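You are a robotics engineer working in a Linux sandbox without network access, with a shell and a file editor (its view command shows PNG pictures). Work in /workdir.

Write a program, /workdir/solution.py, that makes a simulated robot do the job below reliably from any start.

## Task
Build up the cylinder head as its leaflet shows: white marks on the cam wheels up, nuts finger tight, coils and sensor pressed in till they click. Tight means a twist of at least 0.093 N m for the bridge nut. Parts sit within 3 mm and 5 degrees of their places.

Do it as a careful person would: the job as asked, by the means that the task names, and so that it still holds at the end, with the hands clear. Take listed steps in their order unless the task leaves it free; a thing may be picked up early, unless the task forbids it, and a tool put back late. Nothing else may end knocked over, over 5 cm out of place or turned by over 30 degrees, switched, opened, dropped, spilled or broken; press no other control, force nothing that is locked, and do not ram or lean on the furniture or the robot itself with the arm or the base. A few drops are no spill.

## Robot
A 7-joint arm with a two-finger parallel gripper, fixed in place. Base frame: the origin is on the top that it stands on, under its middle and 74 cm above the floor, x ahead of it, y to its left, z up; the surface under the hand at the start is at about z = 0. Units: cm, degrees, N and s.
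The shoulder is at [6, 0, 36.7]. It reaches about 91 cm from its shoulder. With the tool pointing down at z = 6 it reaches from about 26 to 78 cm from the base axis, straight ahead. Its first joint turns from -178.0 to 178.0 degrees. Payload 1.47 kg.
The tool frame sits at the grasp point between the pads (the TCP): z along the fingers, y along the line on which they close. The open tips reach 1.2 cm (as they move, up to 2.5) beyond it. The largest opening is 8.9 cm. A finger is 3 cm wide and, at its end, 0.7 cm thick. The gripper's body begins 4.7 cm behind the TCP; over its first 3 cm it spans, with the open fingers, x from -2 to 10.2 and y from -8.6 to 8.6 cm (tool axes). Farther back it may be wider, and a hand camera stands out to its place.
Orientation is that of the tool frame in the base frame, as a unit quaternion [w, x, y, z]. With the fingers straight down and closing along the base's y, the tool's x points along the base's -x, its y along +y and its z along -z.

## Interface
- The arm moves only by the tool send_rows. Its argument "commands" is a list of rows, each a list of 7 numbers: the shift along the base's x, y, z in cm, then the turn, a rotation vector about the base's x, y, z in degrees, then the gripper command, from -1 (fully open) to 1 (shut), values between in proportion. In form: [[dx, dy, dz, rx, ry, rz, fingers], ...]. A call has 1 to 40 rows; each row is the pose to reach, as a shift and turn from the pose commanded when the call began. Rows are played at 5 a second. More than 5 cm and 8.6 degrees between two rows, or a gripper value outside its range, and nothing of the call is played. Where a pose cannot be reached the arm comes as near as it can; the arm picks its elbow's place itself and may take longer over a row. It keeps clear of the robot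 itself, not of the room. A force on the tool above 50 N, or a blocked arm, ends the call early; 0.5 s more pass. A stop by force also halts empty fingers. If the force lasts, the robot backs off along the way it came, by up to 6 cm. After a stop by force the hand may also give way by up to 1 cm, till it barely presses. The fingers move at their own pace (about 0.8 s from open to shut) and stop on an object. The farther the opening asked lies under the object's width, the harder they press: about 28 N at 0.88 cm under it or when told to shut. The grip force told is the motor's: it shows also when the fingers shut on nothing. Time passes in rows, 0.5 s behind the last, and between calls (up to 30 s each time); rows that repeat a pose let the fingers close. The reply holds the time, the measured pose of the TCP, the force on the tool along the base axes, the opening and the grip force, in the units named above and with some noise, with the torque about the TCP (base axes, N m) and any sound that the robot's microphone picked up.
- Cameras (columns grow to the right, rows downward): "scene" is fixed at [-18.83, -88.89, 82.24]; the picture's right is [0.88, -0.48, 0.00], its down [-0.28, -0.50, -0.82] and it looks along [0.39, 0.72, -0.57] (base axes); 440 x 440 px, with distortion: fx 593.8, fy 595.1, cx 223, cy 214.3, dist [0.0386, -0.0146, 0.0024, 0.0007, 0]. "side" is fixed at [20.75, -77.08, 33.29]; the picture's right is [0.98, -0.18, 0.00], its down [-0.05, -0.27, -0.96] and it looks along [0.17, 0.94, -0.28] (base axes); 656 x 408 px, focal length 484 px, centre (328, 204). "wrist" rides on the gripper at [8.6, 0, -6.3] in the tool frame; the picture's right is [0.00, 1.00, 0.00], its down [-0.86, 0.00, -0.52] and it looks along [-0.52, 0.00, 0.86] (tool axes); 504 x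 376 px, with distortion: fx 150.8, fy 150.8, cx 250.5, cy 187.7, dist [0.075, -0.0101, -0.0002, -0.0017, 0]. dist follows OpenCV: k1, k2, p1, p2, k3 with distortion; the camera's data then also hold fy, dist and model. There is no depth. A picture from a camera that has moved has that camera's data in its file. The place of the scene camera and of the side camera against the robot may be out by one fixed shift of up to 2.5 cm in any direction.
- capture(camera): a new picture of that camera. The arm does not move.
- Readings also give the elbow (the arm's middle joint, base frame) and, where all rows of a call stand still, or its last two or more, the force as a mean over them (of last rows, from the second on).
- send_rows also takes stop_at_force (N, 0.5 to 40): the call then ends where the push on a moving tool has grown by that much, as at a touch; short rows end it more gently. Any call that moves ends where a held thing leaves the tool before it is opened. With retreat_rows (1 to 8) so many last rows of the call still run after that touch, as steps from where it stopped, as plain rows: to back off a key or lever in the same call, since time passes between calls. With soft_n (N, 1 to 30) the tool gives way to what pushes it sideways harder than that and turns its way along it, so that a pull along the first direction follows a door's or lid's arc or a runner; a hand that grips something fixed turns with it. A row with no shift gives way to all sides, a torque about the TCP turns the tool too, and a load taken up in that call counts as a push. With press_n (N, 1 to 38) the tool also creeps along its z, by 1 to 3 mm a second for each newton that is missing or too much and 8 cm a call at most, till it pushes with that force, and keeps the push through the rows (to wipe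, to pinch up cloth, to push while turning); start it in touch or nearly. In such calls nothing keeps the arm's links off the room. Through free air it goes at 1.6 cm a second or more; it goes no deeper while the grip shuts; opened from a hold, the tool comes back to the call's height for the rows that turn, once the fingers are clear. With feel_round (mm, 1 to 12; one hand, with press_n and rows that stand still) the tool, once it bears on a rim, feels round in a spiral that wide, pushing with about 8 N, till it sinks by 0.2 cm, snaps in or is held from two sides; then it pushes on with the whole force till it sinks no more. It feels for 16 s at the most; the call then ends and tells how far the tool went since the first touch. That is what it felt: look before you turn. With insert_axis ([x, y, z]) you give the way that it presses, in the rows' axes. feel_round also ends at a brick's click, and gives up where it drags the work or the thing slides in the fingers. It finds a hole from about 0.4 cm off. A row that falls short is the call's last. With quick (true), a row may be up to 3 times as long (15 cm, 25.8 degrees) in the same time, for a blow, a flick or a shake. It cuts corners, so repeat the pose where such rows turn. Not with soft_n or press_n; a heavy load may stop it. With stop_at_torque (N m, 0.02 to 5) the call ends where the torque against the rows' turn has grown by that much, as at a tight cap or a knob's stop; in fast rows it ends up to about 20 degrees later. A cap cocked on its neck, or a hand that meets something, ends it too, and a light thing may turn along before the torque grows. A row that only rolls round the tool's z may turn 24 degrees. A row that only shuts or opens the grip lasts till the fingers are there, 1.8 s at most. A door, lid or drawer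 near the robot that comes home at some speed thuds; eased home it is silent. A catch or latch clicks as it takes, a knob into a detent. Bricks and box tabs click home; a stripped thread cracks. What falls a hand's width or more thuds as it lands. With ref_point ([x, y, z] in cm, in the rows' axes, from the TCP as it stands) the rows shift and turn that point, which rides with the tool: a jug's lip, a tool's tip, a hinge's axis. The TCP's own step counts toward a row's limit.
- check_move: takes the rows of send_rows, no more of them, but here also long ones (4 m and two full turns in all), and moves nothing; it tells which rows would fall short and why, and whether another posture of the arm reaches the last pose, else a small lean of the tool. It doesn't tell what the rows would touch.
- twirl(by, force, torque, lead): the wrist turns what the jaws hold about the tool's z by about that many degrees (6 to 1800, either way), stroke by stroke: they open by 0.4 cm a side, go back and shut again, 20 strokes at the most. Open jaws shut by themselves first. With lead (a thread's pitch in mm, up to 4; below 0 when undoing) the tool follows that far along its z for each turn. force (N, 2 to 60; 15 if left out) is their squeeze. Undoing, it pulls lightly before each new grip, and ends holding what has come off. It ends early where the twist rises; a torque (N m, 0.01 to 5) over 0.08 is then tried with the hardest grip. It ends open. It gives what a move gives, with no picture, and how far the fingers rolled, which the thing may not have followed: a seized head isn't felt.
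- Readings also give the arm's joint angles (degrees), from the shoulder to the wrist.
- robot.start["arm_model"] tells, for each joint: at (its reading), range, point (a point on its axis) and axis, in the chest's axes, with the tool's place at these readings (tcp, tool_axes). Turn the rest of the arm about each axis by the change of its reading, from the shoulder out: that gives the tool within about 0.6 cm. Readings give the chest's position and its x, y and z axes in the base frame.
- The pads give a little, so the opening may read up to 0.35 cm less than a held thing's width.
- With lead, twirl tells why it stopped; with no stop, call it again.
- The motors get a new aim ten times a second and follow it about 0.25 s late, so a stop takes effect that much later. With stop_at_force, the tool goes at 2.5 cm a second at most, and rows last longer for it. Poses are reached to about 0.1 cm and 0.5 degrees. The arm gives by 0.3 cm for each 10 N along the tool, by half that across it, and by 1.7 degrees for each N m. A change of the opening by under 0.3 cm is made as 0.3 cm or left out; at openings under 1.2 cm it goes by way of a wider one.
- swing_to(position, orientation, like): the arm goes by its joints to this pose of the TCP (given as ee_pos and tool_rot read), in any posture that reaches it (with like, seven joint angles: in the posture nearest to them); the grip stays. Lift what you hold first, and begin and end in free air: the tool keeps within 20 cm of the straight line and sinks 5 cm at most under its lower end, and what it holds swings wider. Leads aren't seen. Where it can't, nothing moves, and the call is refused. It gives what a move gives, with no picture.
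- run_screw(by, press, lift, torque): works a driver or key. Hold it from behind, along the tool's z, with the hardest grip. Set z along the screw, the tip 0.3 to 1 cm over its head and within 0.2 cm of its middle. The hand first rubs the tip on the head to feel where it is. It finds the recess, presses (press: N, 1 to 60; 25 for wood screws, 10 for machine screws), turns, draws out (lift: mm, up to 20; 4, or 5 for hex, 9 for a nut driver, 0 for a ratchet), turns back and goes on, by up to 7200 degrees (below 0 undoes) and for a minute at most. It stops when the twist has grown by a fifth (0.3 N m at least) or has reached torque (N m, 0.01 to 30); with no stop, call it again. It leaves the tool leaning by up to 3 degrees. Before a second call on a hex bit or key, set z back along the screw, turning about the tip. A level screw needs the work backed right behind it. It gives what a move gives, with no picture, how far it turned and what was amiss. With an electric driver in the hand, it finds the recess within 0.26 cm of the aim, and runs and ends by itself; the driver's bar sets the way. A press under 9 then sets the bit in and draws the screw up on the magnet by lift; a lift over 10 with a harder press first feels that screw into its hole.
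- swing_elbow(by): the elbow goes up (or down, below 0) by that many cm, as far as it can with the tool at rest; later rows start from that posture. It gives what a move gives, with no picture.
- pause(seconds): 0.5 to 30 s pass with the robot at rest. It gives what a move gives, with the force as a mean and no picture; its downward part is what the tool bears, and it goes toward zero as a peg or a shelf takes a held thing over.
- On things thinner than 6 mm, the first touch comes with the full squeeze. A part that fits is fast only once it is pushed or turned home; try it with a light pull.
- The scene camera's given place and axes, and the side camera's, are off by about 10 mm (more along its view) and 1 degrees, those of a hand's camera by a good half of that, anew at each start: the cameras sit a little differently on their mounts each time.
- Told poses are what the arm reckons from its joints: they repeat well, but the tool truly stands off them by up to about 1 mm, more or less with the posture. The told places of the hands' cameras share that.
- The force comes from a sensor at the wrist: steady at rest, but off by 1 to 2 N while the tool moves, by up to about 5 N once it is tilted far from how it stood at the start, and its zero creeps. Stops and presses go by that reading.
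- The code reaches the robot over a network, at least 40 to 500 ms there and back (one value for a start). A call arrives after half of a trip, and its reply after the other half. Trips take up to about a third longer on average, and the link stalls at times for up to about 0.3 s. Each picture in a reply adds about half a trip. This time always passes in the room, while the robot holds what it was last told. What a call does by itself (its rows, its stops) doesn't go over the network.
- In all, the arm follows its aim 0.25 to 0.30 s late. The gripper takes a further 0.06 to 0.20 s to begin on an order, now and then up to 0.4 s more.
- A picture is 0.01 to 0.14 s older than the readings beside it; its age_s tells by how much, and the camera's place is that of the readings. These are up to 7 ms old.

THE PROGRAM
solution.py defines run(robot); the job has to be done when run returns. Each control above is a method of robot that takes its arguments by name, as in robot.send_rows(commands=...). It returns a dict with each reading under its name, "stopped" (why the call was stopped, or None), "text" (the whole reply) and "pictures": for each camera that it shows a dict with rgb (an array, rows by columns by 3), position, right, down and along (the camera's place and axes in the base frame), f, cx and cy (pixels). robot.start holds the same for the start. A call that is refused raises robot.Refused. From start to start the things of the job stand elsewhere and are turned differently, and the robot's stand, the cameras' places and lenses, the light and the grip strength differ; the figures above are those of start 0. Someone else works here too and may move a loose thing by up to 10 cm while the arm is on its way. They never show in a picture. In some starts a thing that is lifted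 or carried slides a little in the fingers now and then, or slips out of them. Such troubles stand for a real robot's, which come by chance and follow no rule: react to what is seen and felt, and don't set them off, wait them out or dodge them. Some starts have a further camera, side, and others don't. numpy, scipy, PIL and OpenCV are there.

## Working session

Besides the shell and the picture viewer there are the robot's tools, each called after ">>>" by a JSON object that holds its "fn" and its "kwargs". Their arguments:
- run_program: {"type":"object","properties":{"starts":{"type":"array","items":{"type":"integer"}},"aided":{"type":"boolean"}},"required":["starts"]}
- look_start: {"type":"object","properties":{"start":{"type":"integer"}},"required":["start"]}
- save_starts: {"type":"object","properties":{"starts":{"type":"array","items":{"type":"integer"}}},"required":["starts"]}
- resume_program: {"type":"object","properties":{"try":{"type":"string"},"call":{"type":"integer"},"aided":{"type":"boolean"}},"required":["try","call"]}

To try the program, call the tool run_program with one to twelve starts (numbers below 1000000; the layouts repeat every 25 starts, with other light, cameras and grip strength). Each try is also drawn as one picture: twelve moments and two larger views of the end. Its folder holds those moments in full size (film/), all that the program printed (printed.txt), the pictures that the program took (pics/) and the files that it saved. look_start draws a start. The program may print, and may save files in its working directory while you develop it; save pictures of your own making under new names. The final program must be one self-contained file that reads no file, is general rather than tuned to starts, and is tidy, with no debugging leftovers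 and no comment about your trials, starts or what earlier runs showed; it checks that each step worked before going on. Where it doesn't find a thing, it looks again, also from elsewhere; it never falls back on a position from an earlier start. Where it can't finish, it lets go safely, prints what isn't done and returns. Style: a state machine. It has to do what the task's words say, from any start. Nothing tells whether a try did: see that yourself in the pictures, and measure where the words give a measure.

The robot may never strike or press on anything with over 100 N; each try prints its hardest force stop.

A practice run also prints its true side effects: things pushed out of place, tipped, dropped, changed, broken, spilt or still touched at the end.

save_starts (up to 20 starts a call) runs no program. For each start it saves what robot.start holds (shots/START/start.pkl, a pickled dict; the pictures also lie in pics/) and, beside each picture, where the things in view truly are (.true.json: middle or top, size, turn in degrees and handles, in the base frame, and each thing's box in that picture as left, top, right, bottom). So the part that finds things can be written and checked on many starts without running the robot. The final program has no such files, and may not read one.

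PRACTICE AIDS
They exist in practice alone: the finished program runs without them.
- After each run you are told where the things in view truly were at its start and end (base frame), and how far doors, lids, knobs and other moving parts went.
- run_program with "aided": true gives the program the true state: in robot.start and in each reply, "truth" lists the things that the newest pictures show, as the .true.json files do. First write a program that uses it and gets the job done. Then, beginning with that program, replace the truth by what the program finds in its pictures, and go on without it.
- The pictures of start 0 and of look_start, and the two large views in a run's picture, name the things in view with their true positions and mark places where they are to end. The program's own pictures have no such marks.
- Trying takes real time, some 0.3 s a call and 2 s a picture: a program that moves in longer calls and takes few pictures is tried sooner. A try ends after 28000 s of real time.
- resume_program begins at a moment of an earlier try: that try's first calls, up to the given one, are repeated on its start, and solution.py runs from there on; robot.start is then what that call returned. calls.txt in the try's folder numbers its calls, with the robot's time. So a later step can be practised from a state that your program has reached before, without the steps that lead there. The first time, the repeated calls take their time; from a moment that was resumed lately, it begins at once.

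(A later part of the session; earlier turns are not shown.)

```bash
cd /workdir && cat src/80_job.py
```

```text
# ---------------------------------------------------------------------------------------------------------
# The job
# ---------------------------------------------------------------------------------------------------------

MARK_AIM, MARK_LIMIT = 1.5, 4.5
SETBACKS_PER_SEAT, PRESSES = 20, 2
MISFITS_TO_REGRIP, MISFITS_TO_DISTRUST = 3, 5  # after so many, a part is gripped anew, or its pose in the fingers is doubted
SEARCH_ROUNDS = ((18, 5), (32, 8), (200, 14))
OBLIQUE = unit(ring(1.0, 1.0, 4))
POKES = np.r_[ring(0.15, 0, 6), ring(0.28, 0, 9)][:, [1, 0, 2]] * -1  # where a tappet that bears on its bore's rim is tried next


class State(Enum):
    SURVEY = auto()      # find the head and everything else, and measure the camera's mounting
    CHOOSE = auto()      # decide on the next step
    SEARCH = auto()      # look for things that are not where they were
    EXAMINE = auto()     # see which way up a part lies that was found again
    PUSH = auto()        # push a part out to where it can be gripped
    PICK = auto()        # grip a part and lift it
    CARRY = auto()       # take it over its seat or over a free spot
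    SET_DOWN = auto()    # put it on the bench to grip it anew
    INSERT = auto()      # lower it into its seat
    START_NUT = auto()   # turn a nut till its thread has taken
    TIGHTEN = auto()     # run it down and tighten it
    PRESS = auto()       # press a part home
    CHECK = auto()       # see that the part sits as it should
    READ_MARKS = auto()  # see that the white marks are up; work on the head can roll the camshafts
    TURN_CAM = auto()    # turn a camshaft by its wheel
    RECOVER = auto()     # get clear after a setback
    FINISH = auto()      # clear the hand and report
    DONE = auto()


@dataclass
class Quest:
    """A search for a kind of thing round a spot. It widens with each round and keeps its views.

    A part that was lost `over_seat` may have dropped into it.
    """
    kind: Kind
    spot: np.ndarray
    rounds: int = 0
    over_seat: bool = False
    views: list = field(default_factory=list)


class Job:
    def __init__(self, robot):
        self.arm, self.scene = Arm(robot), None
        self.seat = self.plan = self.way = self.grip = self.quest = self.fault = None
        self.angles = {}
        self.setbacks = self.misfits = self.presses = self.turns = 0
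        self.unchecked = self.regripping = False

    def run(self, state=State.SURVEY):
        while state is not State.DONE:
            log_state(self, state)
            try:
                state = getattr(self, state.name.lower())()
            except Setback as setback:
                print(f"{state.name.lower()}: {setback}")
                self.setbacks += 1
                state = State.RECOVER if self.setbacks <= SETBACKS_PER_SEAT else State.FINISH

    def fail(self, fault):
        self.fault = fault
        return State.FINISH

    # ----- getting about -----

    def arrive(self, lane, tool, load=NO_LOAD):
        """Swings to the top of a lane; tells whether the arm can go down it to the tool pose."""
        obstacles = self.scene.swing_obstacles(7.5 if len(load) else 11.0)
        return self.arm.swing(lane.joints, obstacles, load) and self.arm.reaches([*lane.stops[::-1], tool])

    def arrive_at_one(self, visits):
        """Swings over the first of the visits that the arm can make, and returns that one, or None."""
        return next((visit for visit in itertools.islice(visits, 4) if self.arrive(visit.lane, visit.tool)), None)

    # ----- looking round -----

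    def look_from(self, stops, obstacles):
        return [self.arm.look() for joints in tour(self.arm.joints, stops) if self.arm.swing(joints, obstacles)]

    def look_over(self, area, known, most):
        """New views of an area of the bench, chosen to add most to the known ones."""
        blockers, points = STAND + self.scene.solids(*self.scene.loose), area.spots(3.5) + 1.5 * Z
        points = points[(clearance(points[:, None], 0.0, blockers) > 0) & (length(points - SHOULDER * X) < 88)]
        azimuth, radius = product(np.arange(-135.0, 136, 15), [30.0, 42, 54, 64])
        places = apply(turn(Z, azimuth) @ shift(radius, 0, 22), 0 * X) + SHOULDER * X
        places = places[length(places[:, None, :2] - points[:, :2]).min(1, initial=np.inf) < 16]
        obstacles = self.scene.swing_obstacles(15.0)
        choices = viewpoints(places, np.arange(0, 360, 60), obstacles)
        return self.look_from(covering_postures(choices, points, blockers, known, most), obstacles)

    def look_at_head(self):
        obstacles, stops = self.scene.swing_obstacles(14.5), []
        for yaw, side, height in zip(np.arange(0.0, 360, 45), [6, 6, -6, -6] * 2, [18.5, 24] * 4):
            places = apply(shift(*self.scene.head.pose[:3, 3]) @ turn(Z, yaw), lattice([-5, -9, -1], [side, 0, -side], height))
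            stops += list(viewpoints(places, [yaw], obstacles)[:1])
        return self.look_from(stops, obstacles)

    def close_views(self, thing, focus, directions, nearest):
        """Takes, one by one, close views of a point of a thing from those of the directions that can be had."""
        arm = self.arm
        arm.set_fingers(FULL_GAP)
        for direction in directions:
            visit = self.arrive_at_one(close_viewpoints(self.scene, thing, focus, direction, nearest))
            if visit:
                arm.descend(*visit.lane.stops[-2::-1], visit.tool)
                view = arm.look()
                arm.retreat()
                yield view

    def survey(self):
        arm, unknown = self.arm, [layer(28.0)]
        arm.go(moved(arm.pose, max(35 - arm.pose[2, 3], 0) * Z))
        azimuths = np.arange(-105.0, 106, 30) + 10 * (self.setbacks % 3)
        tools = moved(turn(Z, azimuths) @ shift(43, 0, 34) @ turn(Z, -90.0 + 60 * self.setbacks) @ POINTING_DOWN, SHOULDER * X)
        joints, costs = best_postures(tools, unknown)
        views = self.look_from(sorted(joints[np.isfinite(costs)], key=lambda q: q[0] + q[2]), unknown)
        arm.camera.balance(views)
        evidence = Evidence(views, list(STAND))
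        area = bench_area(evidence)
        leaflets = find(LEAFLET, evidence, area)
        evidence.cover([solid for leaflet in leaflets for solid in leaflet.solids])
        heads = find(HEAD, evidence, area)
        if not heads or not leaflets:
            raise Setback("the head or its leaflet was not found")
        scene = self.scene = Scene(heads[0], leaflets[0], area)
        views += self.look_at_head()
        blockers = STAND + scene.leaflet.solids
        scene.head = (find(HEAD, Evidence(views, list(blockers)), Area([scene.head.middle], 12)) or heads)[0]
        share = calibrate(scene.head, views, blockers)
        log("head", share, scene.head.pose[:2, 3], heading(scene.head.pose[:3, 0]), arm.camera.correction[:3, 3], turn_between(np.eye(4), arm.camera.correction))
        if share < 0.45:
            self.scene = None
            raise Setback("the head could not be measured")
        fit_resting(scene.leaflet, views, STAND + scene.head.solids)
        scene.area = bench_area(Evidence(views, STAND + scene.solids()))
        views += self.look_over(scene.area, views, 10)
        scene.find_missing(views, scene.area)
        log_scene(self, views)
        return State.CHOOSE

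    def search(self):
        scene, quest, spots = self.scene, self.quest, self.scene.area.spots(2.0)
        radius, count = SEARCH_ROUNDS[min(quest.rounds, len(SEARCH_ROUNDS) - 1)]
        near = spots[length((spots - quest.spot)[:, :2]) < radius]
        area = Area(near, 1.0) if len(near) > 30 else scene.area
        if quest.rounds >= len(SEARCH_ROUNDS):
            self.setbacks += 4
            scene.reconsider(quest.views, quest.kind)
        self.arm.set_fingers(FULL_GAP)
        views = self.look_over(area, quest.views, count)
        quest.rounds, quest.views = quest.rounds + 1, quest.views[-count:] + views
        for thing in scene.gone(views):
            log("  gone", thing.kind.name, thing.middle)
            scene.lose(thing)
        scene.unsure += [thing for thing in scene.find_missing(quest.views, area, quest.kind) if thing.kind in SECTIONS]
        log_scene(self, quest.views)
        return State.CHOOSE if self.setbacks <= SETBACKS_PER_SEAT else State.FINISH

    def examine(self):
        """Looks at the part from above, and then along and across the way that it seems to lie."""
        scene, quest = self.scene, self.quest
        thing, far = scene.unsure.pop(), quest.views
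        kind, solids, nearest, upset = thing.kind, scene.solids(thing), 8.0 + thing.kind.size, thing.kind in scene.upset
        views = list(self.close_views(thing, thing.middle, [Z], nearest))
        anchor = Area([apply(thing.pose, kind.marks[0].points[0])], 2.0)
        seen = as_it_lies((find(kind, Evidence(views + far, STAND + solids), anchor) or [thing])[0], views or far, solids, upset)
        log("  first", angle_between(seen.pose[:3, 2], Z), seen.score, seen.middle - thing.middle)
        views += self.close_views(thing, seen.middle, OBLIQUE @ level_frame(seen)[:3, :3].T, nearest)
        views += far * (len(views) < 2)
        seen = as_it_lies(seen, views, solids, upset)
        log_examined(self, thing, seen, views)
        scene.loose.remove(thing)
        colours = Evidence(views, STAND + solids).agreement(kind.marks, seen.pose[None])[0]
        if seen.score * max(colours, 0.33) > 0.2 and has_room(seen, STAND + solids):
            scene.loose.append(replace(seen, examined=True))
            return State.CHOOSE
        scene.mistaken.append(thing)
        scene.unsure += [thing for thing in scene.find_missing(far, Area([quest.spot], 20), kind) if thing.kind in SECTIONS]
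        if not scene.unsure:
            quest.views, quest.rounds = [], 0
        raise Setback(f"no {kind.name} is where one seemed to be")

    def look_for(self, thing, reason):
        """Has a loose thing looked for anew."""
        self.scene.lose(thing)
        self.quest = Quest(thing.kind, thing.middle)
        raise Setback(f"the {thing.kind.name} {reason}")

    def confirm(self, thing, views):
        """Measures a part that is about to be touched. Unless it was just examined, it has to be in sight and match well."""
        solids = STAND + self.scene.solids(thing)
        log_before = thing.middle
        edges = fit_resting(thing, views, solids, settled=True)
        if edges is None and thing.examined:
            return
        edges, colours = edges or 0.0, Evidence(views, solids).agreement(thing.kind.marks, thing.pose[None])[0]
        log("  confirm", edges, colours, thing.middle, thing.middle - log_before, log_truth(self, thing))
        if edges < 0.22 or not thing.examined and (colours < 0.4 or edges < (0.5 if thing.kind in (TAPPET, NUT) else 0.3)):
            self.look_for(thing, "is not where it was")

    def locate_head(self, views):
        """The head's pose as the views show it round the seat, or as it was if they do not tell."""
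        scene, head = self.scene, self.scene.assembly()
        held = placed(self.seat.kind.solids, views[-1].tool @ inverse(self.grip.tool)) if self.grip else []
        blockers = STAND + scene.solids(scene.head, *scene.fitted.values()) + held
        edges = fit_edges(head, views, [0.25, 0.25, 0.2, 0, 0, 0.3], shift(*(head.pose @ self.seat.pose)[:3, 3]), blockers)
        log("  head", edges, (head.pose @ self.seat.pose - scene.head.pose @ self.seat.pose)[:3, 3], log_truth(self, scene.head))
        return head.pose if (edges or 0.0) > 0.3 else scene.head.pose

    # ----- deciding -----

    def choose(self):
        scene, quest = self.scene, self.quest
        self.seat = next((seat for seat in SEATS if seat not in scene.fitted), None)
        if self.seat is None:
            return State.FINISH
        if scene.unsure:
            return State.EXAMINE
        if quest and (not quest.rounds or scene.missing(quest.kind) and quest.rounds < len(SEARCH_ROUNDS)):
            return State.SEARCH
        if quest and quest.over_seat and scene.missing(quest.kind):
            self.quest = None
            self.count_as_fitted()
            return State.CHECK
        if not scene.parts(self.seat.kind):
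            if not quest or quest.kind is not self.seat.kind:
                self.quest = Quest(self.seat.kind, scene.head.middle, len(SEARCH_ROUNDS) - 1)
            return State.SEARCH
        clearing = self.seat.kind is INLET_CAM and self.setbacks < SETBACKS_PER_SEAT / 2 and clearing_step(scene)
        self.quest, self.plan = None, clearing or plan_for(scene, self.seat, self.regripping)
        if self.plan is None:
            self.setbacks += 4
            self.look_for(scene.parts(self.seat.kind)[0], "cannot be taken to its seat")
        log_plan(self)
        return State.PICK if isinstance(self.plan, Transfer) else State.PUSH

    # ----- taking parts -----

    def approach(self, thing, lane, tool):
        """Goes down the lane to just short of a part, and returns the tool pose that suits where it is seen to be."""
        held_as, views = inverse(thing.pose) @ tool, [self.arm.look()]
        self.confirm(thing, views)
        for other in self.scene.gone(views) if not self.setbacks else ():
            if length(other.middle - thing.middle) < 16 + other.kind.size:
                self.quest = Quest(other.kind, other.middle)
                raise Setback(f"the {other.kind.name} seems to have been moved")
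        tool, planned = thing.pose @ held_as, tool
        if length(tool[:3, 3] - planned[:3, 3]) > 1.0 or length(turn_between(tool, planned)) > 10:
            raise Setback(f"the {thing.kind.name} lies differently")
        self.arm.descend(*lane.stops[-2::-1], moved(tool, 3.0 * unit(lane.stops[0][:3, 3] - planned[:3, 3])))
        views.append(self.arm.look())
        self.confirm(thing, views)
        return thing.pose @ held_as

    def push(self):
        arm, push, visit = self.arm, self.plan, self.plan.visit
        self.scene.pushes.append(push)
        arm.set_fingers(0.0)
        if not self.arrive(visit.lane, visit.tool):
            raise Setback(f"the {push.thing.kind.name} is out of reach")
        tool = self.approach(push.thing, visit.lane, visit.tool)
        arm.trail.append(arm.pose)
        if arm.get_to(tool):
            tool = arm.pose
            arm.trail.append(tool)
            if not push.by_top:
                arm.feel(moved(tool, push.stroke), force=9, step=0.25)
            elif arm.feel(moved(tool, -0.9 * Z), force=3, step=0.1):
                arm.trail.append(moved(tool, push.stroke * [1, 1, 0]))
                arm.stand(4, press_n=4, insert_axis=[0, 0, -1])
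                arm.line(moved(arm.pose, push.stroke * [1, 1, 0]), step=0.3, press_n=4, insert_axis=[0, 0, -1])
        log("  pushed", arm.pose[:3, 3] - tool[:3, 3], arm.force, arm.stopped)
        self.look_for(push.thing, "was pushed out, to be gripped")

    def pick(self):
        arm, plan, thing = self.arm, self.plan, self.plan.thing
< truncated lines 284-328 >
... return view

    def has_slid(self):
        """Whether the held part sits too differently from what was planned."""
        error = inverse(self.plan.grip.tool) @ self.grip.tool
        return length(error[:3, 3]) > 0.45 or length(turn_between(np.eye(4), error)) > 5

    def carry(self):
        arm, plan, thing = self.arm, self.plan, self.plan.thing
        self.look_at_grip()
        if self.has_slid():
            plan.grip = replace(self.grip, fits=can_fit(thing.kind, self.grip.tool))
        for _ in range(6):
            if not plan.end.way(plan.grip) or not plan.stage and (not plan.grip.fits or self.misfits >= MISFITS_TO_REGRIP):
                thing.pose = arm.pose @ inverse(self.grip.tool)
                detour = staged_transfer(self.scene, thing, None, [plan.grip], None)
                if detour is None:
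                    break
                plan.end, plan.stage = detour.end, detour.stage
            self.way = plan.end.way(plan.grip)
            if self.arrive(self.way.loaded, self.way.tool, load_of(thing.kind, self.grip)):
                return State.SET_DOWN if plan.stage else State.INSERT
            plan.end.reject(plan.grip)
        raise Setback(f"no place was found for the {thing.kind.name}")

    # ----- putting parts down and in -----

    def let_go(self):
        """Opens the fingers, and keeps the empty hand's lane as the way back."""
        arm, self.grip = self.arm, None
        off = (arm.pose[:3, 3] - self.way.tool[:3, 3]) * [1, 1, 0]
        arm.trail = [moved(stop, off) for stop in self.way.empty.stops[::-1]]
        arm.set_fingers(self.way.opening)

    def count_as_fitted(self):
        self.scene.fitted[self.seat] = Thing(self.seat.kind, self.scene.head.pose @ self.seat.pose)
        self.unchecked, self.presses, self.turns = True, 0, 0

    def leave_in_seat(self):
        self.count_as_fitted()
        self.let_go()
        self.arm.retreat()

    def lower_by_feel(self, *stops):
        """Lowers the hand through the stops and on down, till it or what it holds touches."""
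        self.arm.trail.append(self.arm.pose)
        self.arm.feel(*stops, moved(stops[-1], -stops[-1][2, 3] * Z), force=3, step=0.15)

    def lower_to_stage(self):
        arm, way, stage = self.arm, self.way, self.plan.stage
        arm.descend(*[moved(stop, 1.0 * Z) for stop in way.loaded.stops[-2::-1]])
        self.look_at_grip()
        goal = way.part @ self.grip.tool
        goal = moved(goal, max((0.1 if stage.height else -0.3) - hand_room(goal, way.opening, [BENCH]), 0) * Z)
        arm.align(moved(goal, 1.2 * Z))
        if arm.feel(moved(goal, (0.0 if stage.height else -0.6) * Z), force=3, step=0.12) and arm.pose[2, 3] > goal[2, 3] + 0.9:
            raise Setback("the spot for setting the part down is taken")
        log("  down", arm.pose[:3, 3] - goal[:3, 3], arm.stopped)

    def set_down(self):
        arm, way, stage, kind = self.arm, self.way, self.plan.stage, self.plan.thing.kind
        thing, distrusted = Thing(kind, moved(way.part, -stage.height * Z), stage.rest), self.misfits >= MISFITS_TO_DISTRUST
        try:
            if distrusted:
                self.lower_by_feel(*way.loaded.stops[::-1])
            else:
                self.lower_to_stage()
        except Setback:
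            self.scene.lost.append(thing)
            self.plan.end.ways[self.plan.grip], self.misfits = None, self.misfits + 2
            raise
        self.scene.loose.append(thing)
        if distrusted or stage is not stages_of(kind)[0]:
            self.scene.lose(thing)
            self.scene.upset.add(kind)
            self.quest = Quest(kind, thing.middle)
        self.setbacks, self.regripping = self.setbacks + 1, True
        if stage.on_edge:
            self.grip = None
            arm.set_fingers(arm.gap + SNUG)
            arm.go(moved(arm.pose, 0.1 * Z - 2.0 * unit(arm.pose[:3, 2] * [1, 1, 0])), step=0.15)
        self.let_go()
        arm.retreat()
        return State.CHOOSE

    def insert(self):
        arm, way, seat = self.arm, self.way, self.seat
        views = [self.look_at_grip()]
        if not self.has_slid():
            arm.descend(*way.loaded.stops[-2::-1])
            views.append(self.look_at_grip())
        self.misfits += 1
        if self.has_slid() or self.misfits > MISFITS_TO_DISTRUST:
            raise Setback(f"the {seat.kind.name} slid in the fingers")
        goal = self.locate_head(views) @ inverse(self.scene.head.pose) @ way.part @ self.grip.tool
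        arm.align(moved(goal, (seat.entry - seat.release + 0.5) * Z))

        idle, (force, step) = arm.force[2], (4, 0.07) if seat.kind is NUT else (9, 0.1)

        def height():
            return arm.pose[2, 3] - goal[2, 3]

        def lower():
            depth = height() + (0.0 if seat.kind is TAPPET else 0.9)
            return arm.feel(moved(arm.pose, -depth * Z), force=force, step=step) or arm.force[2] > idle + 2.5

        touched = lower()
        log("  lowered", touched, height(), arm.force, arm.gap)
        for offset in POKES if seat.kind is TAPPET else ():
            if height() > 0.4 and self.holds():
                arm.go(moved(arm.pose, 0.3 * Z))
                arm.align(moved(goal, offset + height() * Z))
                lower()
                log("  poked", offset, height(), arm.force)
        if height() > 0.4 and self.holds() and seat.kind not in (TAPPET, NUT):
            arm.stand(6, press_n=5, insert_axis=[0, 0, -1], feel_round=5)
            log("  felt round", height(), arm.pose[:2, 3] - goal[:2, 3], arm.force, arm.stopped)
            touched = height() < 0.4 or lower()
            log("  lowered", touched, height(), arm.force, arm.gap)
        arm.trail.append(moved(arm.pose, 2.0 * Z))
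        if height() > 0.45 or not self.holds() or not touched and seat.kind is not TAPPET:
            raise Setback(f"the {seat.kind.name} did not go in")
        if seat.kind is NUT:
            return State.START_NUT
        self.leave_in_seat()
        return State.PRESS if seat.clicks and not arm.clicked else State.CHECK

    def nut_axis(self):
        return apply(self.arm.pose @ inverse(self.grip.tool), 0 * X)

    def start_nut(self):
        """Turns the nut back a little and then on, under a light push, till a light pull no longer lifts it."""
        arm, touching = self.arm, self.arm.pose
        low, high = turning_room(touching, arm.joints, self.nut_axis(), NUT_OPENING, self.scene.obstacles())
        for offset in np.r_[[0 * X], ring(0.2, 0, 4)]:
            start = moved(touching, offset)
            if offset.any():
                arm.align(moved(start, 0.5 * Z))
                arm.feel(moved(start, -0.5 * Z), force=3, step=0.12)
            for angle in (max(min(-25, high - 60), low), 60.0):
                arm.sweep(circled(arm.pose, self.nut_axis(), np.linspace(0, angle, 9)), press_n=3, insert_axis=[0, 0, -1])
            arm.go(moved(arm.pose, 0.1 * Z))
            log_before = arm.pose[2, 3]
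            taken = arm.feel(moved(arm.pose, 0.5 * Z), force=3, step=0.08)
            log("  thread", taken, log_before - touching[2, 3], arm.pose[2, 3] - touching[2, 3], arm.force, arm.gap)
            if not self.holds():
                break
            if taken:
                arm.go(moved(arm.pose, -0.1 * Z))
                return State.TIGHTEN
        raise Setback("the nut's thread did not take")

    def tighten(self):
        strokes, self.fault = Strokes(self.arm, self.nut_axis(), self.scene.obstacles()), "a nut is not tight"
        log("  room", strokes.low, strokes.high, self.arm.joints)
        try:
            if strokes.tighten():
                self.fault = None
            self.arm.set_fingers(NUT_OPENING)
            strokes.go(0.0)
        finally:
            self.leave_in_seat()
        return State.CHECK

    @contextmanager
    def holding(self, thing, play):
        """Grips a fitted part for a while; before and after, the fingers stand open by `play` more than its width."""
        arm, opening = self.arm, SEATED_SECTIONS[thing.kind].width + play
        arm.set_fingers(opening)
        visit = self.arrive_at_one(holds_in_seat(self.scene, thing, opening))
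        if not visit:
            raise Setback(f"the {thing.kind.name} is out of reach")
        arm.descend(*visit.lane.stops[-2::-1], visit.tool)
        arm.align(visit.tool)
        try:
            arm.set_fingers(0.0)
            log("  holding", arm.gap, arm.force, angle_between(visit.tool[:3, 2], -Z))
            yield
        finally:
            arm.set_fingers(opening)
        arm.retreat()

    def press(self):
        """A part that snaps in is pushed by the pads, which cushion the snap; by the tips only if the pads slide on it."""
        arm, seat, thing = self.arm, self.seat, self.scene.fitted[self.seat]
        self.presses += 1
        if seat.clicks and self.presses <= PRESSES:
            with self.holding(thing, WIDE):
                arm.press(47)
            return State.CHECK
        top = thing.middle + (thing.kind.middle[2] + seat.release + 0.4) * Z
        arm.set_fingers(0.0)
        touch = self.arrive_at_one(touches(self.scene, thing, top[None], -0.6 * Z, tool_turns(() if seat.clicks else LEANS)))
        if not touch:
            raise Setback(f"the {thing.kind.name} is out of reach")
        arm.descend(*touch.lane.stops[-2::-1], moved(touch.tool, 1.5 * Z))
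        if arm.feel(moved(touch.tool, -1.5 * Z), force=3, step=0.1):
            log("  top", arm.pose[2, 3] - touch.tool[2, 3], arm.force)
            arm.press(47 if seat.clicks else 10)
        arm.retreat()
        return State.CHECK

    # ----- checking -----

    def seen_in_seat(self, views):
        """The newly fitted part as the views show it, scored by its edges, and how far it stands above its seat."""
        thing, frame = self.scene.fitted[self.seat], self.locate_head(views) @ self.seat.pose
        seen, roll = Thing(thing.kind, frame, Rest(frame, (0.2, 1, 1), STUDS[0, 2])), 10 * (thing.kind in CAMS)
        seen.score = fit_edges(seen, views, [0.08 + roll / 50, 0.08, 0.7, roll, 0, 0], frame, STAND + self.scene.solids(thing)) or 0.0
        log("  check", len(views), seen.score, (inverse(frame) @ seen.pose)[:3, 3], turn_between(np.eye(4), inverse(frame) @ seen.pose)[0], log_truth(self, thing))
        return seen, seen.pose[2, 3] - frame[2, 3]

    def check(self):
        scene, seat, thing = self.scene, self.seat, self.scene.fitted[self.seat]
        seen, height = self.seen_in_seat([self.arm.look()])
        if seen.score < 0.6 or abs(height) > 0.3 or self.fault:
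            top = thing.middle + 0.8 * thing.kind.middle[2] * Z
            views = self.close_views(thing, top, OBLIQUE @ scene.head.pose[:3, :3].T, 8.0 + min(thing.kind.size, 6))
            views = list(itertools.islice(views, 2))
            seen, height = self.seen_in_seat(views) if views else (seen, height)
            log_views(self, "check", views)
        if seen.score < 0.3:
            del scene.fitted[seat]
            scene.upset.add(thing.kind)
            self.unchecked, self.fault, self.quest = False, None, Quest(thing.kind, thing.middle)
            raise Setback(f"the {thing.kind.name} is not in its seat")
        if self.fault:
            return State.FINISH
        home = self.arm.clicked and height < 0.9 if seat.clicks else height < 0.3
        if not home and self.presses < PRESSES * (1 + seat.clicks) and thing.kind not in (NUT, *CAMS):
            return State.PRESS
        if not home and (seat.clicks or height > 0.55):
            return self.fail(f"a {thing.kind.name} is not home")
        return State.READ_MARKS

    def read_marks(self):
        scene, self.angles = self.scene, {}
        cams = [thing for thing in scene.fitted.values() if thing.kind in CAMS]
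        if cams:
            focus = np.mean([apply(cam.pose, [-12.2, 0, 1.0]) for cam in cams], 0)
            directions = unit(lattice([-1, -0.5], [0, -0.5, 0.5], 1.2)) @ scene.head.pose[:3, :3].T
            for view in self.close_views(cams[0], focus, directions, 13.0):
                angles = {cam: mark_angle(cam, view, STAND + scene.solids(cam)) for cam in cams}
                self.angles = {cam: angle for cam, angle in angles.items() if angle is not None} | self.angles
                if len(self.angles) == len(cams):
                    break
        worst = max(map(abs, self.angles.values()), default=0.0)
        if worst > MARK_AIM and self.turns < (20 if worst > MARK_LIMIT else 4):
            return State.TURN_CAM
        if worst > MARK_LIMIT:
            return self.fail("a white mark is not up")
        self.setbacks, self.regripping, self.unchecked = 0, False, False
        return State.CHOOSE

    def turn_cam(self):
        arm, cam = self.arm, max(self.angles, key=lambda cam: abs(self.angles[cam]))
        self.turns += 1
        with self.holding(cam, NARROW):
            angle = mark_angle(cam, arm.look(), STAND + self.scene.solids(cam))
            angle = np.clip(self.angles[cam] if angle is None else angle, -12, 12)
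            arm.go(cam.pose @ turn(X, -angle) @ inverse(cam.pose) @ arm.pose)
            arm.rest()
        return State.READ_MARKS

    # ----- getting clear -----

    def recover(self):
        arm, scene = self.arm, self.scene
        if self.grip:
            arm.rest(1.0)
            if not self.holds():
                kind, spot = self.plan.thing.kind, arm.pose[:3, 3]
                near = length(spot[:2] - (scene.head.pose @ self.seat.pose)[:2, 3]) < 3 + kind.size
                scene.upset.add(kind)
                self.grip, self.quest = None, Quest(kind, spot, over_seat=near and kind is self.seat.kind and kind is not NUT)
        arm.retreat()
        if scene is None:
            return State.SURVEY
        if self.grip:
            return State.CARRY
        higher = moved(arm.pose, max(HOVER_HEIGHT + 3 - arm.pose[2, 3], 0) * Z)
        if hand_room(along([arm.pose, higher], 1.2), arm.gap, scene.obstacles()).min() > 0 and arm.reaches([higher]):
            arm.go(higher)
        return State.CHECK if self.unchecked else State.CHOOSE

    def finish(self):
        arm = self.arm
        with suppress(Setback):
            arm.retreat()
            if self.grip:
                self.misfits = np.inf
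                self.carry()
                self.set_down()
        with suppress(Setback):
            if self.grip:
                self.lower_by_feel(arm.pose)
                arm.set_fingers(self.grip.width + WIDE)
            arm.retreat()
            arm.go(moved(arm.pose, max(30 - arm.pose[2, 3], 0) * Z))
        left = [seat.kind.name for seat in SEATS if not self.scene or seat not in self.scene.fitted]
        undone = [self.fault] * bool(self.fault) + ["not fitted: " + ", ".join(left)] * bool(left)
        print("Not done: " + "; ".join(undone) if undone else "The cylinder head is built up.")
        return State.DONE


def run(robot):
    Job(robot).run()
```

```bash
cd /workdir && cat src/63_scene.py && sed -n 280,332p src/80_job.py && cat dev/q1.py
```

```text
# ---------------------------------------------------------------------------------------------------------
# What is known of the bench
# ---------------------------------------------------------------------------------------------------------

class Scene:
    """The head, the leaflet, the loose things and the parts that are fitted.

    Things that are `lost` are kept clear of till they turn up again. `unsure` are finds that still need a close
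    look, and `mistaken` those that it has not borne out. `pushes` are those tried so far, and `picks` the
    spots at which a grip has been tried. Parts of the kinds in `upset` have fallen or been let go unseen.
    """

    def __init__(self, head, leaflet, area):
        self.head, self.leaflet, self.area = head, leaflet, area
        self.loose, self.fitted, self.lost, self.unsure = [], {}, [], []
        self.mistaken, self.pushes, self.picks, self.upset = [], [], [], set()

    def solids(self, *without):
        things = [self.head, self.leaflet, *self.loose, *self.fitted.values()]
        return [solid for thing in things if thing not in without for solid in thing.solids]

    def obstacles(self, *without):
        """The things' solids, those of lost things, and the wall behind the leaflet."""
        wall = box((-40, -18.5), (-150, 150), (0, 150)).at(self.leaflet.pose)
        return self.solids(*without) + [solid for thing in self.lost for solid in thing.solids] + [wall]

    def swing_obstacles(self, height):
        """For swings, the space over the bench counts as taken up to a height."""
        return self.obstacles() + [layer(height)]

    def assembly(self):
        """The head and its fitted parts as one thing. The bridges sit exactly enough to aim by."""
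        solids = [solid for seat in self.fitted for solid in placed(seat.kind.solids, seat.pose)]
        outlines = [solid for seat in self.fitted if seat.kind is BRIDGE for solid in placed(BRIDGE.outlines, seat.pose)]
        return Thing(replace(HEAD, solids=HEAD.solids + solids, outlines=HEAD.outlines + outlines), self.head.pose, self.head.rest)

    def parts(self, kind):
        return [thing for thing in self.loose if thing.kind is kind]

    def missing(self, kind):
        return STOCK[kind][0] - len(self.parts(kind)) - sum(seat.kind is kind for seat in self.fitted)

    def gone(self, views):
        """The loose things that the views show to be no longer there."""
        return [thing for thing in self.loose if is_gone(thing, views, STAND + self.solids(thing))]

    def lose(self, thing):
        self.loose.remove(thing)
        self.lost.append(thing)

    def reconsider(self, views, kind):
        """Gives up parts that are thought to lie where the views clearly show one of the kind."""
        self.mistaken = []
        others = [thing for thing in self.loose if thing.kind in SECTIONS and thing.kind is not kind and not thing.examined]
        for found in find(kind, Evidence(views, STAND + self.solids(*others)), self.area, max(self.missing(kind), 0)):
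            for other in others:
                if found.score > max(STOCK[kind][1], other.score - 0.05) and other in self.loose and not has_room(found, other.solids, 0.5):
                    self.lose(other)

    def find_missing(self, views, area, sought=None):
        """Adds the missing things that the views show, and returns them. For the `sought` kind a faint likeness will do."""
        evidence, added = Evidence(views, STAND + self.solids()), []
        for kind, (_, least) in STOCK.items():
            wrong = [thing.middle for thing in self.mistaken if thing.kind is kind]
            found = find(kind, evidence, area, self.missing(kind) + len(wrong)) if self.missing(kind) else []
            found = [thing for thing in found if thing.score > (0.33 if kind is sought else least)
                     and all(length(thing.middle - spot) > 1.5 for spot in wrong)]
            for thing in found[:self.missing(kind)]:
                self.loose.append(thing)
                added.append(thing)
                evidence.cover(thing.solids)
                alike = sorted((lost for lost in self.lost if lost.kind is kind), key=lambda lost: length(lost.middle - thing.middle))
                self.lost = [lost for lost in self.lost if lost not in alike[:1]]
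        for thing in added:
            settle(thing, STAND + self.solids(thing))
        return added
        self.look_for(push.thing, "was pushed out, to be gripped")

    def pick(self):
        arm, plan, thing = self.arm, self.plan, self.plan.thing
        self.scene.picks.append(thing.middle)
        while True:
            way = plan.start.way(plan.grip)
            if way is None:
                plan.grip.cost += 1.0
                raise Setback(f"the {thing.kind.name} is out of reach")
            arm.set_fingers(way.opening)
            if self.arrive(way.empty, way.tool):
                break
            plan.start.reject(plan.grip)
        tool = self.approach(thing, way.empty, way.tool)
        tool = moved(tool, max(0.1 - hand_room(tool, way.opening, [BENCH]), 0) * Z)
        arm.align(moved(tool, 2.0 * unit(way.empty.stops[0][:3, 3] - way.tool[:3, 3])))
        if not arm.get_to(tool):
            plan.grip.cost += 0.5
            self.look_for(thing, "has something in the fingers' way")
        arm.set_fingers(0.0)
        log("  shut", arm.gap, plan.grip.width, arm.pose[:3, 3] - tool[:3, 3], arm.force)
        if abs(arm.gap + 0.05 - plan.grip.width) > 0.4:
            arm.set_fingers(way.opening)
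            plan.grip.cost += 0.5
            self.look_for(thing, "was not gripped as planned")
        self.scene.loose.remove(thing)
        view, held = arm.look(), Thing(thing.kind, thing.pose @ inverse(plan.start.pose) @ way.part)
        self.grip = replace(plan.grip, tool=inverse(pose_as_gripped(held, view, STAND + self.scene.solids())) @ view.tool)
        log_hand(self, view, "ref")
        self.misfits, arm.clicked, carried_by = 0, False, arm.pose[:3, 3] - way.tool[:3, 3]
        arm.trail = [moved(stop, carried_by * [1, 1, 0]) for stop in way.loaded.stops[::-1]]
        arm.retreat()
        return State.CARRY

    def holds(self):
        return self.arm.gap > 0.7

    def look_at_grip(self):
        """Brings the held part's pose in the fingers up to date, and returns the view that shows it."""
        view, kind = self.arm.look(), self.plan.thing.kind
        if not self.holds():
            raise Setback(f"the {kind.name} slipped out")
        log_hand(self, view, "now")
        held = seen_in_fingers(Thing(kind, view.tool @ inverse(self.grip.tool)), view)
        self.grip = replace(self.grip, tool=inverse(held.pose) @ view.tool)
        if abs(self.arm.gap - self.grip.width) > 0.8 or held.score < 0.2:
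            self.misfits = max(self.misfits, MISFITS_TO_DISTRUST)
        return view

    def has_slid(self):
        """Whether the held part sits too differently from what was planned."""
        error = inverse(self.plan.grip.tool) @ self.grip.tool
from vis import *
def loadD(f):
    D=pickle.load(open(f,'rb')); sc,cam=restore(D); V=[]
    for key in ('views','far'):
        L=[]
        for d in D.get(key,[]):
            p=dict(rgb=d['rgb'],position=d['told'][:3,3],right=d['told'][:3,0],down=d['told'][:3,1],along=d['told'][:3,2],f=d['focal'][0],fy=d['focal'][1],cx=d['centre'][0],cy=d['centre'][1],dist=d['lens'])
            L.append(View(p,cam,d.get('gap',8.9)))
        V.append(L)
    return D,sc,V[0],V[1]
if __name__=='__main__':
    ims=[]
    for f in sys.argv[1:]:
        D,sc,V,far=loadD(f); t=Thing(KINDS[D['kind']],D['seen'])
        print(f,t.middle,Evidence(V,STAND+sc.solids()).agreement(t.kind.marks,t.pose[None]),sc.leaflet.pose[:3,3],heading(sc.leaflet.pose[:3,0]))
        ims+=[cv2.resize(draw(v,[t],1),(420,313)) for v in V[:3]]
    ims+=[np.zeros_like(ims[0])]*(-len(ims)%3)
    cv2.imwrite('/workdir/v/q1.png',np.vstack([np.hstack(ims[i:i+3]) for i in range(0,len(ims),3)])[...,::-1])
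```

```bash
cd /workdir && cat src/55_search.py && ls runs/042_start135 | head -80 && tail -60 runs/042_start135/log.txt | cut -c1-220
```

```text
# ---------------------------------------------------------------------------------------------------------
# Finding things by their colours
# ---------------------------------------------------------------------------------------------------------

class Evidence:
    """What several views together show at points in space, leaving out what known solids hide."""

    def __init__(self, views, solids):
        self.views, self.solids = views, []
        self.depths = [view.depths([solid.grown(0.25) for solid in view.hand]) for view in views]
        self.cover(solids)

    def cover(self, solids):
        self.solids += solids
        grown = [solid.grown(0.25) for solid in solids]
        self.depths = [np.minimum(depths, view.depths(grown)) for view, depths in zip(self.views, self.depths)]

    def shows(self, colour, points, unseen=0.5):
        """How surely the points show the colour, from 0 to 1."""
        weights = np.full(points.shape[:-1], 6e-5)
        total = unseen * weights
        for view, depths in zip(self.views, self.depths):
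            local = view.local(points).astype(np.float32)
            pixels, distance = view.pixels(local), np.sqrt(np.einsum("...i,...i", local, local))
            inside = view.inside(pixels)
            column, row = np.moveaxis((pixels * inside[..., None] + 0.5).astype(np.int32), -1, 0)
            weight = (inside & (distance < depths[row // 2, column // 2])) / distance ** 2
            total, weights = total + weight * view.colours[colour][row, column] / 255, weights + weight
        return total / weights

    def agreement(self, marks, poses):
        """How well the views bear out the marks at each pose, from 0 to 1."""
        scores = np.ones(len(poses))
        for mark in marks:
            shown = self.shows(mark.colour, apply(poses, mark.points), 0.25 * mark.share).mean(-1)
            scores *= np.minimum(shown / mark.share, 1) if mark.present else 1 - shown
        return scores ** (1 / len(marks))


def apart(points, scores, distance, count):
    """Indices of the best points, no two of them nearer than the distance."""
    left, chosen = np.argsort(-scores), []
    while len(left) and len(chosen) < count:
        chosen.append(left[0])
        left = left[length(points[left] - points[left[0]]) > distance]
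    return np.array(chosen, int)


def rough_poses(kind, rest, evidence, area, count):
    """The poses, in one way of resting, that agree best with the views on a coarse grid over the area."""
    anchor = apply(rest.pose, kind.marks[0].points[0])
    spots = area.spots(kind.grain) + anchor[2] * Z
    shown = evidence.shows(kind.marks[0].colour, spots, 0.0)
    spots = spots[np.argsort(-shown)[:min(np.sum(shown > 0.35), 1500)]]
    radius = max(length(apply(rest.pose, mark.points)[:, :2] - anchor[:2]).max() for mark in kind.marks)
    yaws = spread(0, 360, np.degrees(1.6 * kind.grain / radius))[:-1] if radius > 3 else [0.0]
    poses = moved(turn(Z, yaws) @ moved(rest.pose, -anchor), spots[:, None]).reshape(-1, 4, 4)
    scores = np.ones(len(poses))
    for mark in kind.marks:
        thinned = Mark(mark.colour, mark.points[::len(poses) * len(mark.points) // 200000 + 1], mark.present, mark.share)
        scores *= evidence.agreement([thinned], poses) + 0.02
        kept = np.argsort(-scores)[:max(len(poses) // 4, 3000)]
        poses, scores = poses[kept], scores[kept]
    ends = apply(poses, np.array([mark.points[-1] for mark in kind.marks])).reshape(len(poses), 3 * len(kind.marks))
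    return poses[apart(ends, scores, 4 * kind.grain, count)], radius


def lying_axis(thing):
    return thing.pose[:3, 2] if thing.kind.is_round and abs(thing.pose[2, 2]) < 0.9 else thing.pose[:3, 0]


def level_frame(thing):
    """A frame at the thing's middle: z up, x along the way that the thing lies."""
    return shift(*thing.middle) @ turn(Z, heading(lying_axis(thing)))


def settle(thing, solids):
    """Lays a thing that leans on nothing just as it has to rest on the bench, since pictures tell its height less well."""
    kind, frame = thing.kind, level_frame(thing)
    resting = min((Thing(kind, rest.pose) for rest in (*kind.rests, *kind.upsets)),
                  key=lambda other: abs(other.middle[2] - thing.middle[2]) + 4 * abs(other.pose[2, 2] - thing.pose[2, 2]))
    rise, pitch = resting.middle[2] - thing.middle[2], angle_between(lying_axis(resting), Z) - angle_between(lying_axis(thing), Z)
    if rise > -0.5 and abs(pitch) < 6 and ball_room(thing.pose, kind.balls, solids) > 0.5:
        thing.pose = frame @ shift(z=rise) @ turn(Y, pitch) @ inverse(frame) @ thing.pose


def polish(thing, evidence, radius):
    """Moves the thing to where its marks agree best with the views, and tells how well they do."""
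    kind, random, frame = thing.kind, np.random.default_rng(0), level_frame(thing)
    reach = np.r_[2 * kind.grain, 2 * kind.grain, thing.rest.slack, np.degrees(3 * kind.grain / radius)]
    best = np.zeros((1, 6))
    for width in (0.45, 0.25, 0.12):
        tries = np.r_[best, np.clip(best[random.integers(len(best), size=120)] + width * random.normal(size=(120, 6)), -1, 1)]
        poses = frame @ nudge(tries * reach) @ inverse(frame) @ thing.pose
        scores = evidence.agreement(kind.marks, poses) - 0.02 * np.mean(tries[:, 2:5] ** 2, 1)
        best = tries[np.argsort(-scores)[:10]]
    thing.pose = frame @ nudge(best.mean(0) * reach) @ inverse(frame) @ thing.pose
    return scores.max()


def candidates(kind, evidence, area, count):
    """Things of the kind that the views suggest in the area, with their scores, the likeliest first."""
    found = []
    for rest in kind.rests:
        poses, radius = rough_poses(kind, rest, evidence, area, count)
        for thing in [Thing(kind, pose, rest) for pose in poses[evidence.agreement(kind.marks, poses) > 0.35]]:
            found.append((polish(thing, evidence, radius), thing))
    return sorted(found, key=lambda pair: -pair[0])


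class Area:
    """A convex part of the bench, given by points that it holds."""

    def __init__(self, points, margin=0.0):
        around = (np.asarray(points)[:, None, :2] + ring(max(margin, 0.01), 0, 16)[:, :2]).reshape(-1, 2)
        self.hull, self.inset = ConvexHull(around), max(-margin, 0.0)

    def depth(self, points):
        """How far inside its border the points lie."""
        return -(points[..., :2] @ self.hull.equations[:, :2].T + self.hull.equations[:, 2]).max(-1) - self.inset

    def spots(self, step):
        low, high = self.hull.min_bound, self.hull.max_bound
        spots = lattice(spread(low[0], high[0], step), spread(low[1], high[1], step))
        return spots[self.depth(spots) > 0]


def bench_area(evidence):
    """The part of the bench that the views show within the arm's reach."""
    axis = spread(-100, 100, 1.5)
    spots = lattice(axis + SHOULDER[0], axis)
    wooden = (evidence.shows(Colour.BENCH, spots, 0.0) > 0.6) & (length(spots - SHOULDER * X) < 100)
    wooden = cv2.morphologyEx(wooden.reshape(len(axis), -1).astype(np.uint8), cv2.MORPH_OPEN, np.ones((3, 3), np.uint8))
    return Area(spots[wooden.ravel() > 0], -1.0)


def fit_resting(thing, views, blockers, settled=False):
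    """Fits the edges of a thing that rests on the bench; see fit_edges. Once it is `settled`, its height and pitch stay."""
    grain, slack = thing.kind.grain * (1.2 if settled else 1.0), np.multiply(thing.rest.slack, Y if settled else 1)
    yaw = 0.0 if thing.kind.is_round and abs(thing.pose[2, 2]) > 0.9 else np.degrees(2 * grain / thing.kind.size)
    return fit_edges(thing, views, np.r_[grain, grain, slack, yaw], level_frame(thing), blockers)


def overlap(thing, solids):
    """How deep the thing reaches into the solids, apart from the end of it that stands in a holder."""
    centres, radii = apply(thing.pose, thing.kind.balls[:, :3]), thing.kind.balls[:, 3]
    free = centres[:, 2] > thing.rest.enclosed
    return -clearance(centres[free], radii[free], solids, 0.0)


def has_room(thing, solids, leeway=0.9):
    return bool(overlap(thing, solids) < leeway)


def find(kind, evidence, area, count=1):
    """Up to `count` things of the kind that both colours and edges bear out; each gets its `score`."""
    likely, found = [], []
    for colours, thing in candidates(kind, evidence, area, count + 3):
        if colours > 0.5 and len(likely) < 2 * count + 4 and has_room(thing, evidence.solids, 1.6):
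            edges = fit_resting(thing, evidence.views, evidence.solids) or 0.0
            thing.score = evidence.agreement(kind.marks, thing.pose[None])[0] * (0.5 + 0.5 * edges)
            likely += [thing] * has_room(thing, evidence.solids)
    for thing in sorted(likely, key=lambda thing: -thing.score):
        if len(found) < count and all(overlap(thing, other.solids) < 0.4 for other in found):
            found.append(thing)
    return found


def share_showing(colour, points, views, blockers, farthest):
    """The share of the points in sight that show the colour, or None if too few of them are in sight."""
    total, count = 0.0, 0
    for view in views:
        near = points[length(points - view.eye) < farthest]
        seen = near[view.sees(near, [solid.grown(0.4) for solid in blockers])]
        total += np.sum(sample(view.colours[colour], view.pixels(view.local(seen)))) / 255 if len(seen) else 0
        count += len(seen)
    return total / count if count >= len(points) else None


def is_gone(thing, views, blockers):
    """Whether the views show the bare bench where it is thought to be."""
    bare = False
    for mark in [mark for mark in thing.kind.marks if mark.present]:
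        own, bench = (share_showing(colour, apply(thing.pose, mark.points), views, blockers, 60 * thing.kind.grain)
                      for colour in (mark.colour, Colour.BENCH))
        if own is not None and own > 0.4 * mark.share:
            return False
        bare |= own is not None and own < 0.25 * mark.share and bench > 0.6
    return bare


def calibrate(head, views, blockers):
    """Fits the head and the camera's correction together, and tells what share of the head's edges is found."""
    camera, rough, results = views[0].camera, head.pose, []
    for depth in (0.0, -1.4, 1.4):
        head.pose, camera.correction = rough, shift(z=depth)
        for scale in (1.0, 0.5):
            edges = fit_edges(head, views, scale * np.array([1.2, 1.2, 0, 0, 0, 3]), None, blockers,
                              scale * np.array([0.8, 0.8, 0.9, 1.4, 1.4, 1.4]))
        results.append((edges or 0.0, head.pose, camera.correction))
    _, head.pose, camera.correction = max(results, key=lambda result: result[0])
    boss = replace(HEAD, outlines=HEAD.outlines[-2:])
    head.pose = max((head.pose, head.pose @ turn(Z, 180.0)),
                    key=lambda pose: fit_edges(Thing(boss, pose), views, np.zeros(6), None, blockers) or 0.0)
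    return fit_edges(head, views, [0.3, 0.3, 0, 0, 0, 0.6], None, blockers, [0.2, 0.2, 0.2, 0.4, 0.4, 0.4]) or 0.0
calls.txt
exam190.pkl
exam292.pkl
exam352.pkl
exam629.pkl
exam800.pkl
film
film.png
hand1000.pkl
hand1004.pkl
hand1035.pkl
hand1040.pkl
hand1044.pkl
hand1048.pkl
hand107.pkl
hand1079.pkl
hand1084.pkl
hand1089.pkl
hand1093.pkl
hand112.pkl
hand1124.pkl
hand1129.pkl
hand1134.pkl
hand1138.pkl
hand1170.pkl
hand1175.pkl
hand1181.pkl
hand1185.pkl
hand119.pkl
hand209.pkl
hand214.pkl
hand221.pkl
hand371.pkl
hand376.pkl
hand383.pkl
hand509.pkl
hand514.pkl
hand520.pkl
hand548.pkl
hand553.pkl
hand560.pkl
hand718.pkl
hand723.pkl
hand731.pkl
hand893.pkl
hand898.pkl
hand905.pkl
hand930.pkl
hand935.pkl
hand940.pkl
hand944.pkl
hand991.pkl
hand996.pkl
log.txt
pics
printed.txt
solution.py
state1016.pkl
state1060.pkl
state1105.pkl
state1150.pkl
state1197.pkl
state131.pkl
state149.pkl
state190.pkl
state233.pkl
state251.pkl
state294.pkl
state311.pkl
state352.pkl
state395.pkl
state413.pkl
state439.pkl
state486.pkl
state530.pkl
state572.pkl
state589.pkl
state629.pkl
state654.pkl
state699.pkl
CHOOSE #1060 t1751 cpu85 m233
  plan 3 tappet [34.1 -5.40 1.30]  1.48 w 2.80 lean 0 0
PICK #1060 t1751 cpu86 m233
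  confirm 0.98 0.98 [34.1 -5.39 1.30] [-0.02 0.01 0.00] T[-0.01 -0.11 0.00]t0
  confirm 0.97 0.99 [34.0 -5.42 1.30] [-0.07 -0.03 0.00] T[0.07 -0.08 0.00]t0
  shut 2.77 2.80 [-0.03 0.08 -0.04] [0.40 -0.50 0.00]
  hand ref 1079 0.94 2.77 T[0.09 -0.15 -0.00]t0
CARRY #1082 t1786 cpu86 m233
  hand now 1084 0.97 2.77 T[0.12 -0.16 0.03]t0
INSERT #1087 t1792 cpu87 m233
  hand now 1089 0.96 2.77 T[0.08 -0.05 0.07]t1
  hand now 1093 0.96 2.77 T[0.16 -0.09 0.07]t1
  head 0.63 [-0.11 -0.08 -0.01] T[0.05 -0.17 0.05]t0
XX off [-0.13 0.02 0.00]
  lowered False 0.07 [2.60 -2.60 0.30] 2.77
CHECK #1103 t1816 cpu87 m233
  head 0.81 [-0.08 -0.04 -0.03] T[0.05 -0.17 0.05]t0
  check 1 0.93 [-0.01 -0.00 -0.14] 0.00 T[0.05 -0.14 0.00]t0
READ_MARKS #1105 t1817 cpu87 m233
CHOOSE #1105 t1817 cpu87 m233
  plan 4 tappet [31.6 -9.96 1.30]  1.24 w 2.80 lean 0 0
PICK #1105 t1817 cpu87 m233
  confirm 0.97 0.98 [31.6 -9.95 1.30] [0.01 0.01 0.00] T[-0.11 -0.15 0.00]t0
  confirm 0.94 0.96 [31.5 -10.02 1.30] [-0.16 -0.07 0.00] T[0.05 -0.08 0.00]t0
  shut 2.77 2.80 [0.04 0.02 0.03] [0.40 -0.60 0.10]
  hand ref 1124 0.98 2.77 T[0.07 0.02 0.00]t0
CARRY #1127 t1851 cpu88 m233
  hand now 1129 0.97 2.77 T[0.06 -0.00 -0.00]t0
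INSERT #1132 t1858 cpu88 m233
  hand now 1134 0.77 2.77 T[0.00 -0.22 0.00]t0
  hand now 1138 0.76 2.77 T[0.04 -0.19 -0.01]t0
  head 0.65 [-0.01 0.01 0.08] T[0.05 -0.17 0.05]t0
XX off [-0.01 -0.13 0.00]
  lowered False 0.01 [-0.20 2.10 0.00] 2.77
CHECK #1148 t1881 cpu88 m233
  head 0.78 [0.01 0.02 -0.01] T[0.05 -0.17 0.05]t0
  check 1 0.79 [-0.00 -0.01 -0.10] 0.00 T[0.05 -0.11 0.00]t0
READ_MARKS #1150 t1882 cpu88 m233
CHOOSE #1150 t1882 cpu88 m233
  plan 5 tappet [27.6 -13.71 1.30]  1.24 w 2.80 lean 0 0
PICK #1150 t1882 cpu89 m233
  confirm 0.97 0.98 [27.6 -13.69 1.30] [0.00 0.03 0.00] T[-0.05 -0.11 0.00]t0
  confirm 0.97 0.99 [27.5 -13.69 1.30] [-0.10 -0.00 0.00] T[0.05 -0.11 0.00]t0
  shut 2.77 2.80 [-0.07 0.02 0.05] [0.20 -0.30 -0.10]
  hand ref 1170 0.98 2.77 T[0.11 -0.13 -0.00]t0
CARRY #1173 t1919 cpu89 m233
  hand now 1175 0.98 2.77 T[0.04 -0.15 0.07]t0
INSERT #1179 t1926 cpu89 m233
  hand now 1181 0.91 2.77 T[0.13 -0.14 0.02]t0
  hand now 1185 0.91 2.77 T[0.07 -0.12 0.03]t0
  head 0.68 [-0.07 0.03 0.06] T[0.05 -0.17 0.05]t0
XX off [-0.13 0.11 0.00]
  lowered False -0.01 [2.20 -2.20 0.30] 2.77
CHECK #1195 t1949 cpu89 m233
  head 0.76 [-0.05 0.04 -0.02] T[0.05 -0.17 0.05]t0
  check 1 0.91 [0.02 0.01 -0.13] 0.00 T[0.00 -0.18 0.00]t0
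READ_MARKS #1197 t1950 cpu90 m233
CHOOSE #1197 t1950 cpu90 m233
FINISH #1197 t1950 cpu90 m233
! Not done: not fitted: tappet, tappet, inlet camshaft, exhaust camshaft, bridge, bridge, nut, nut, nut, nut, coil, coil, sensor
```

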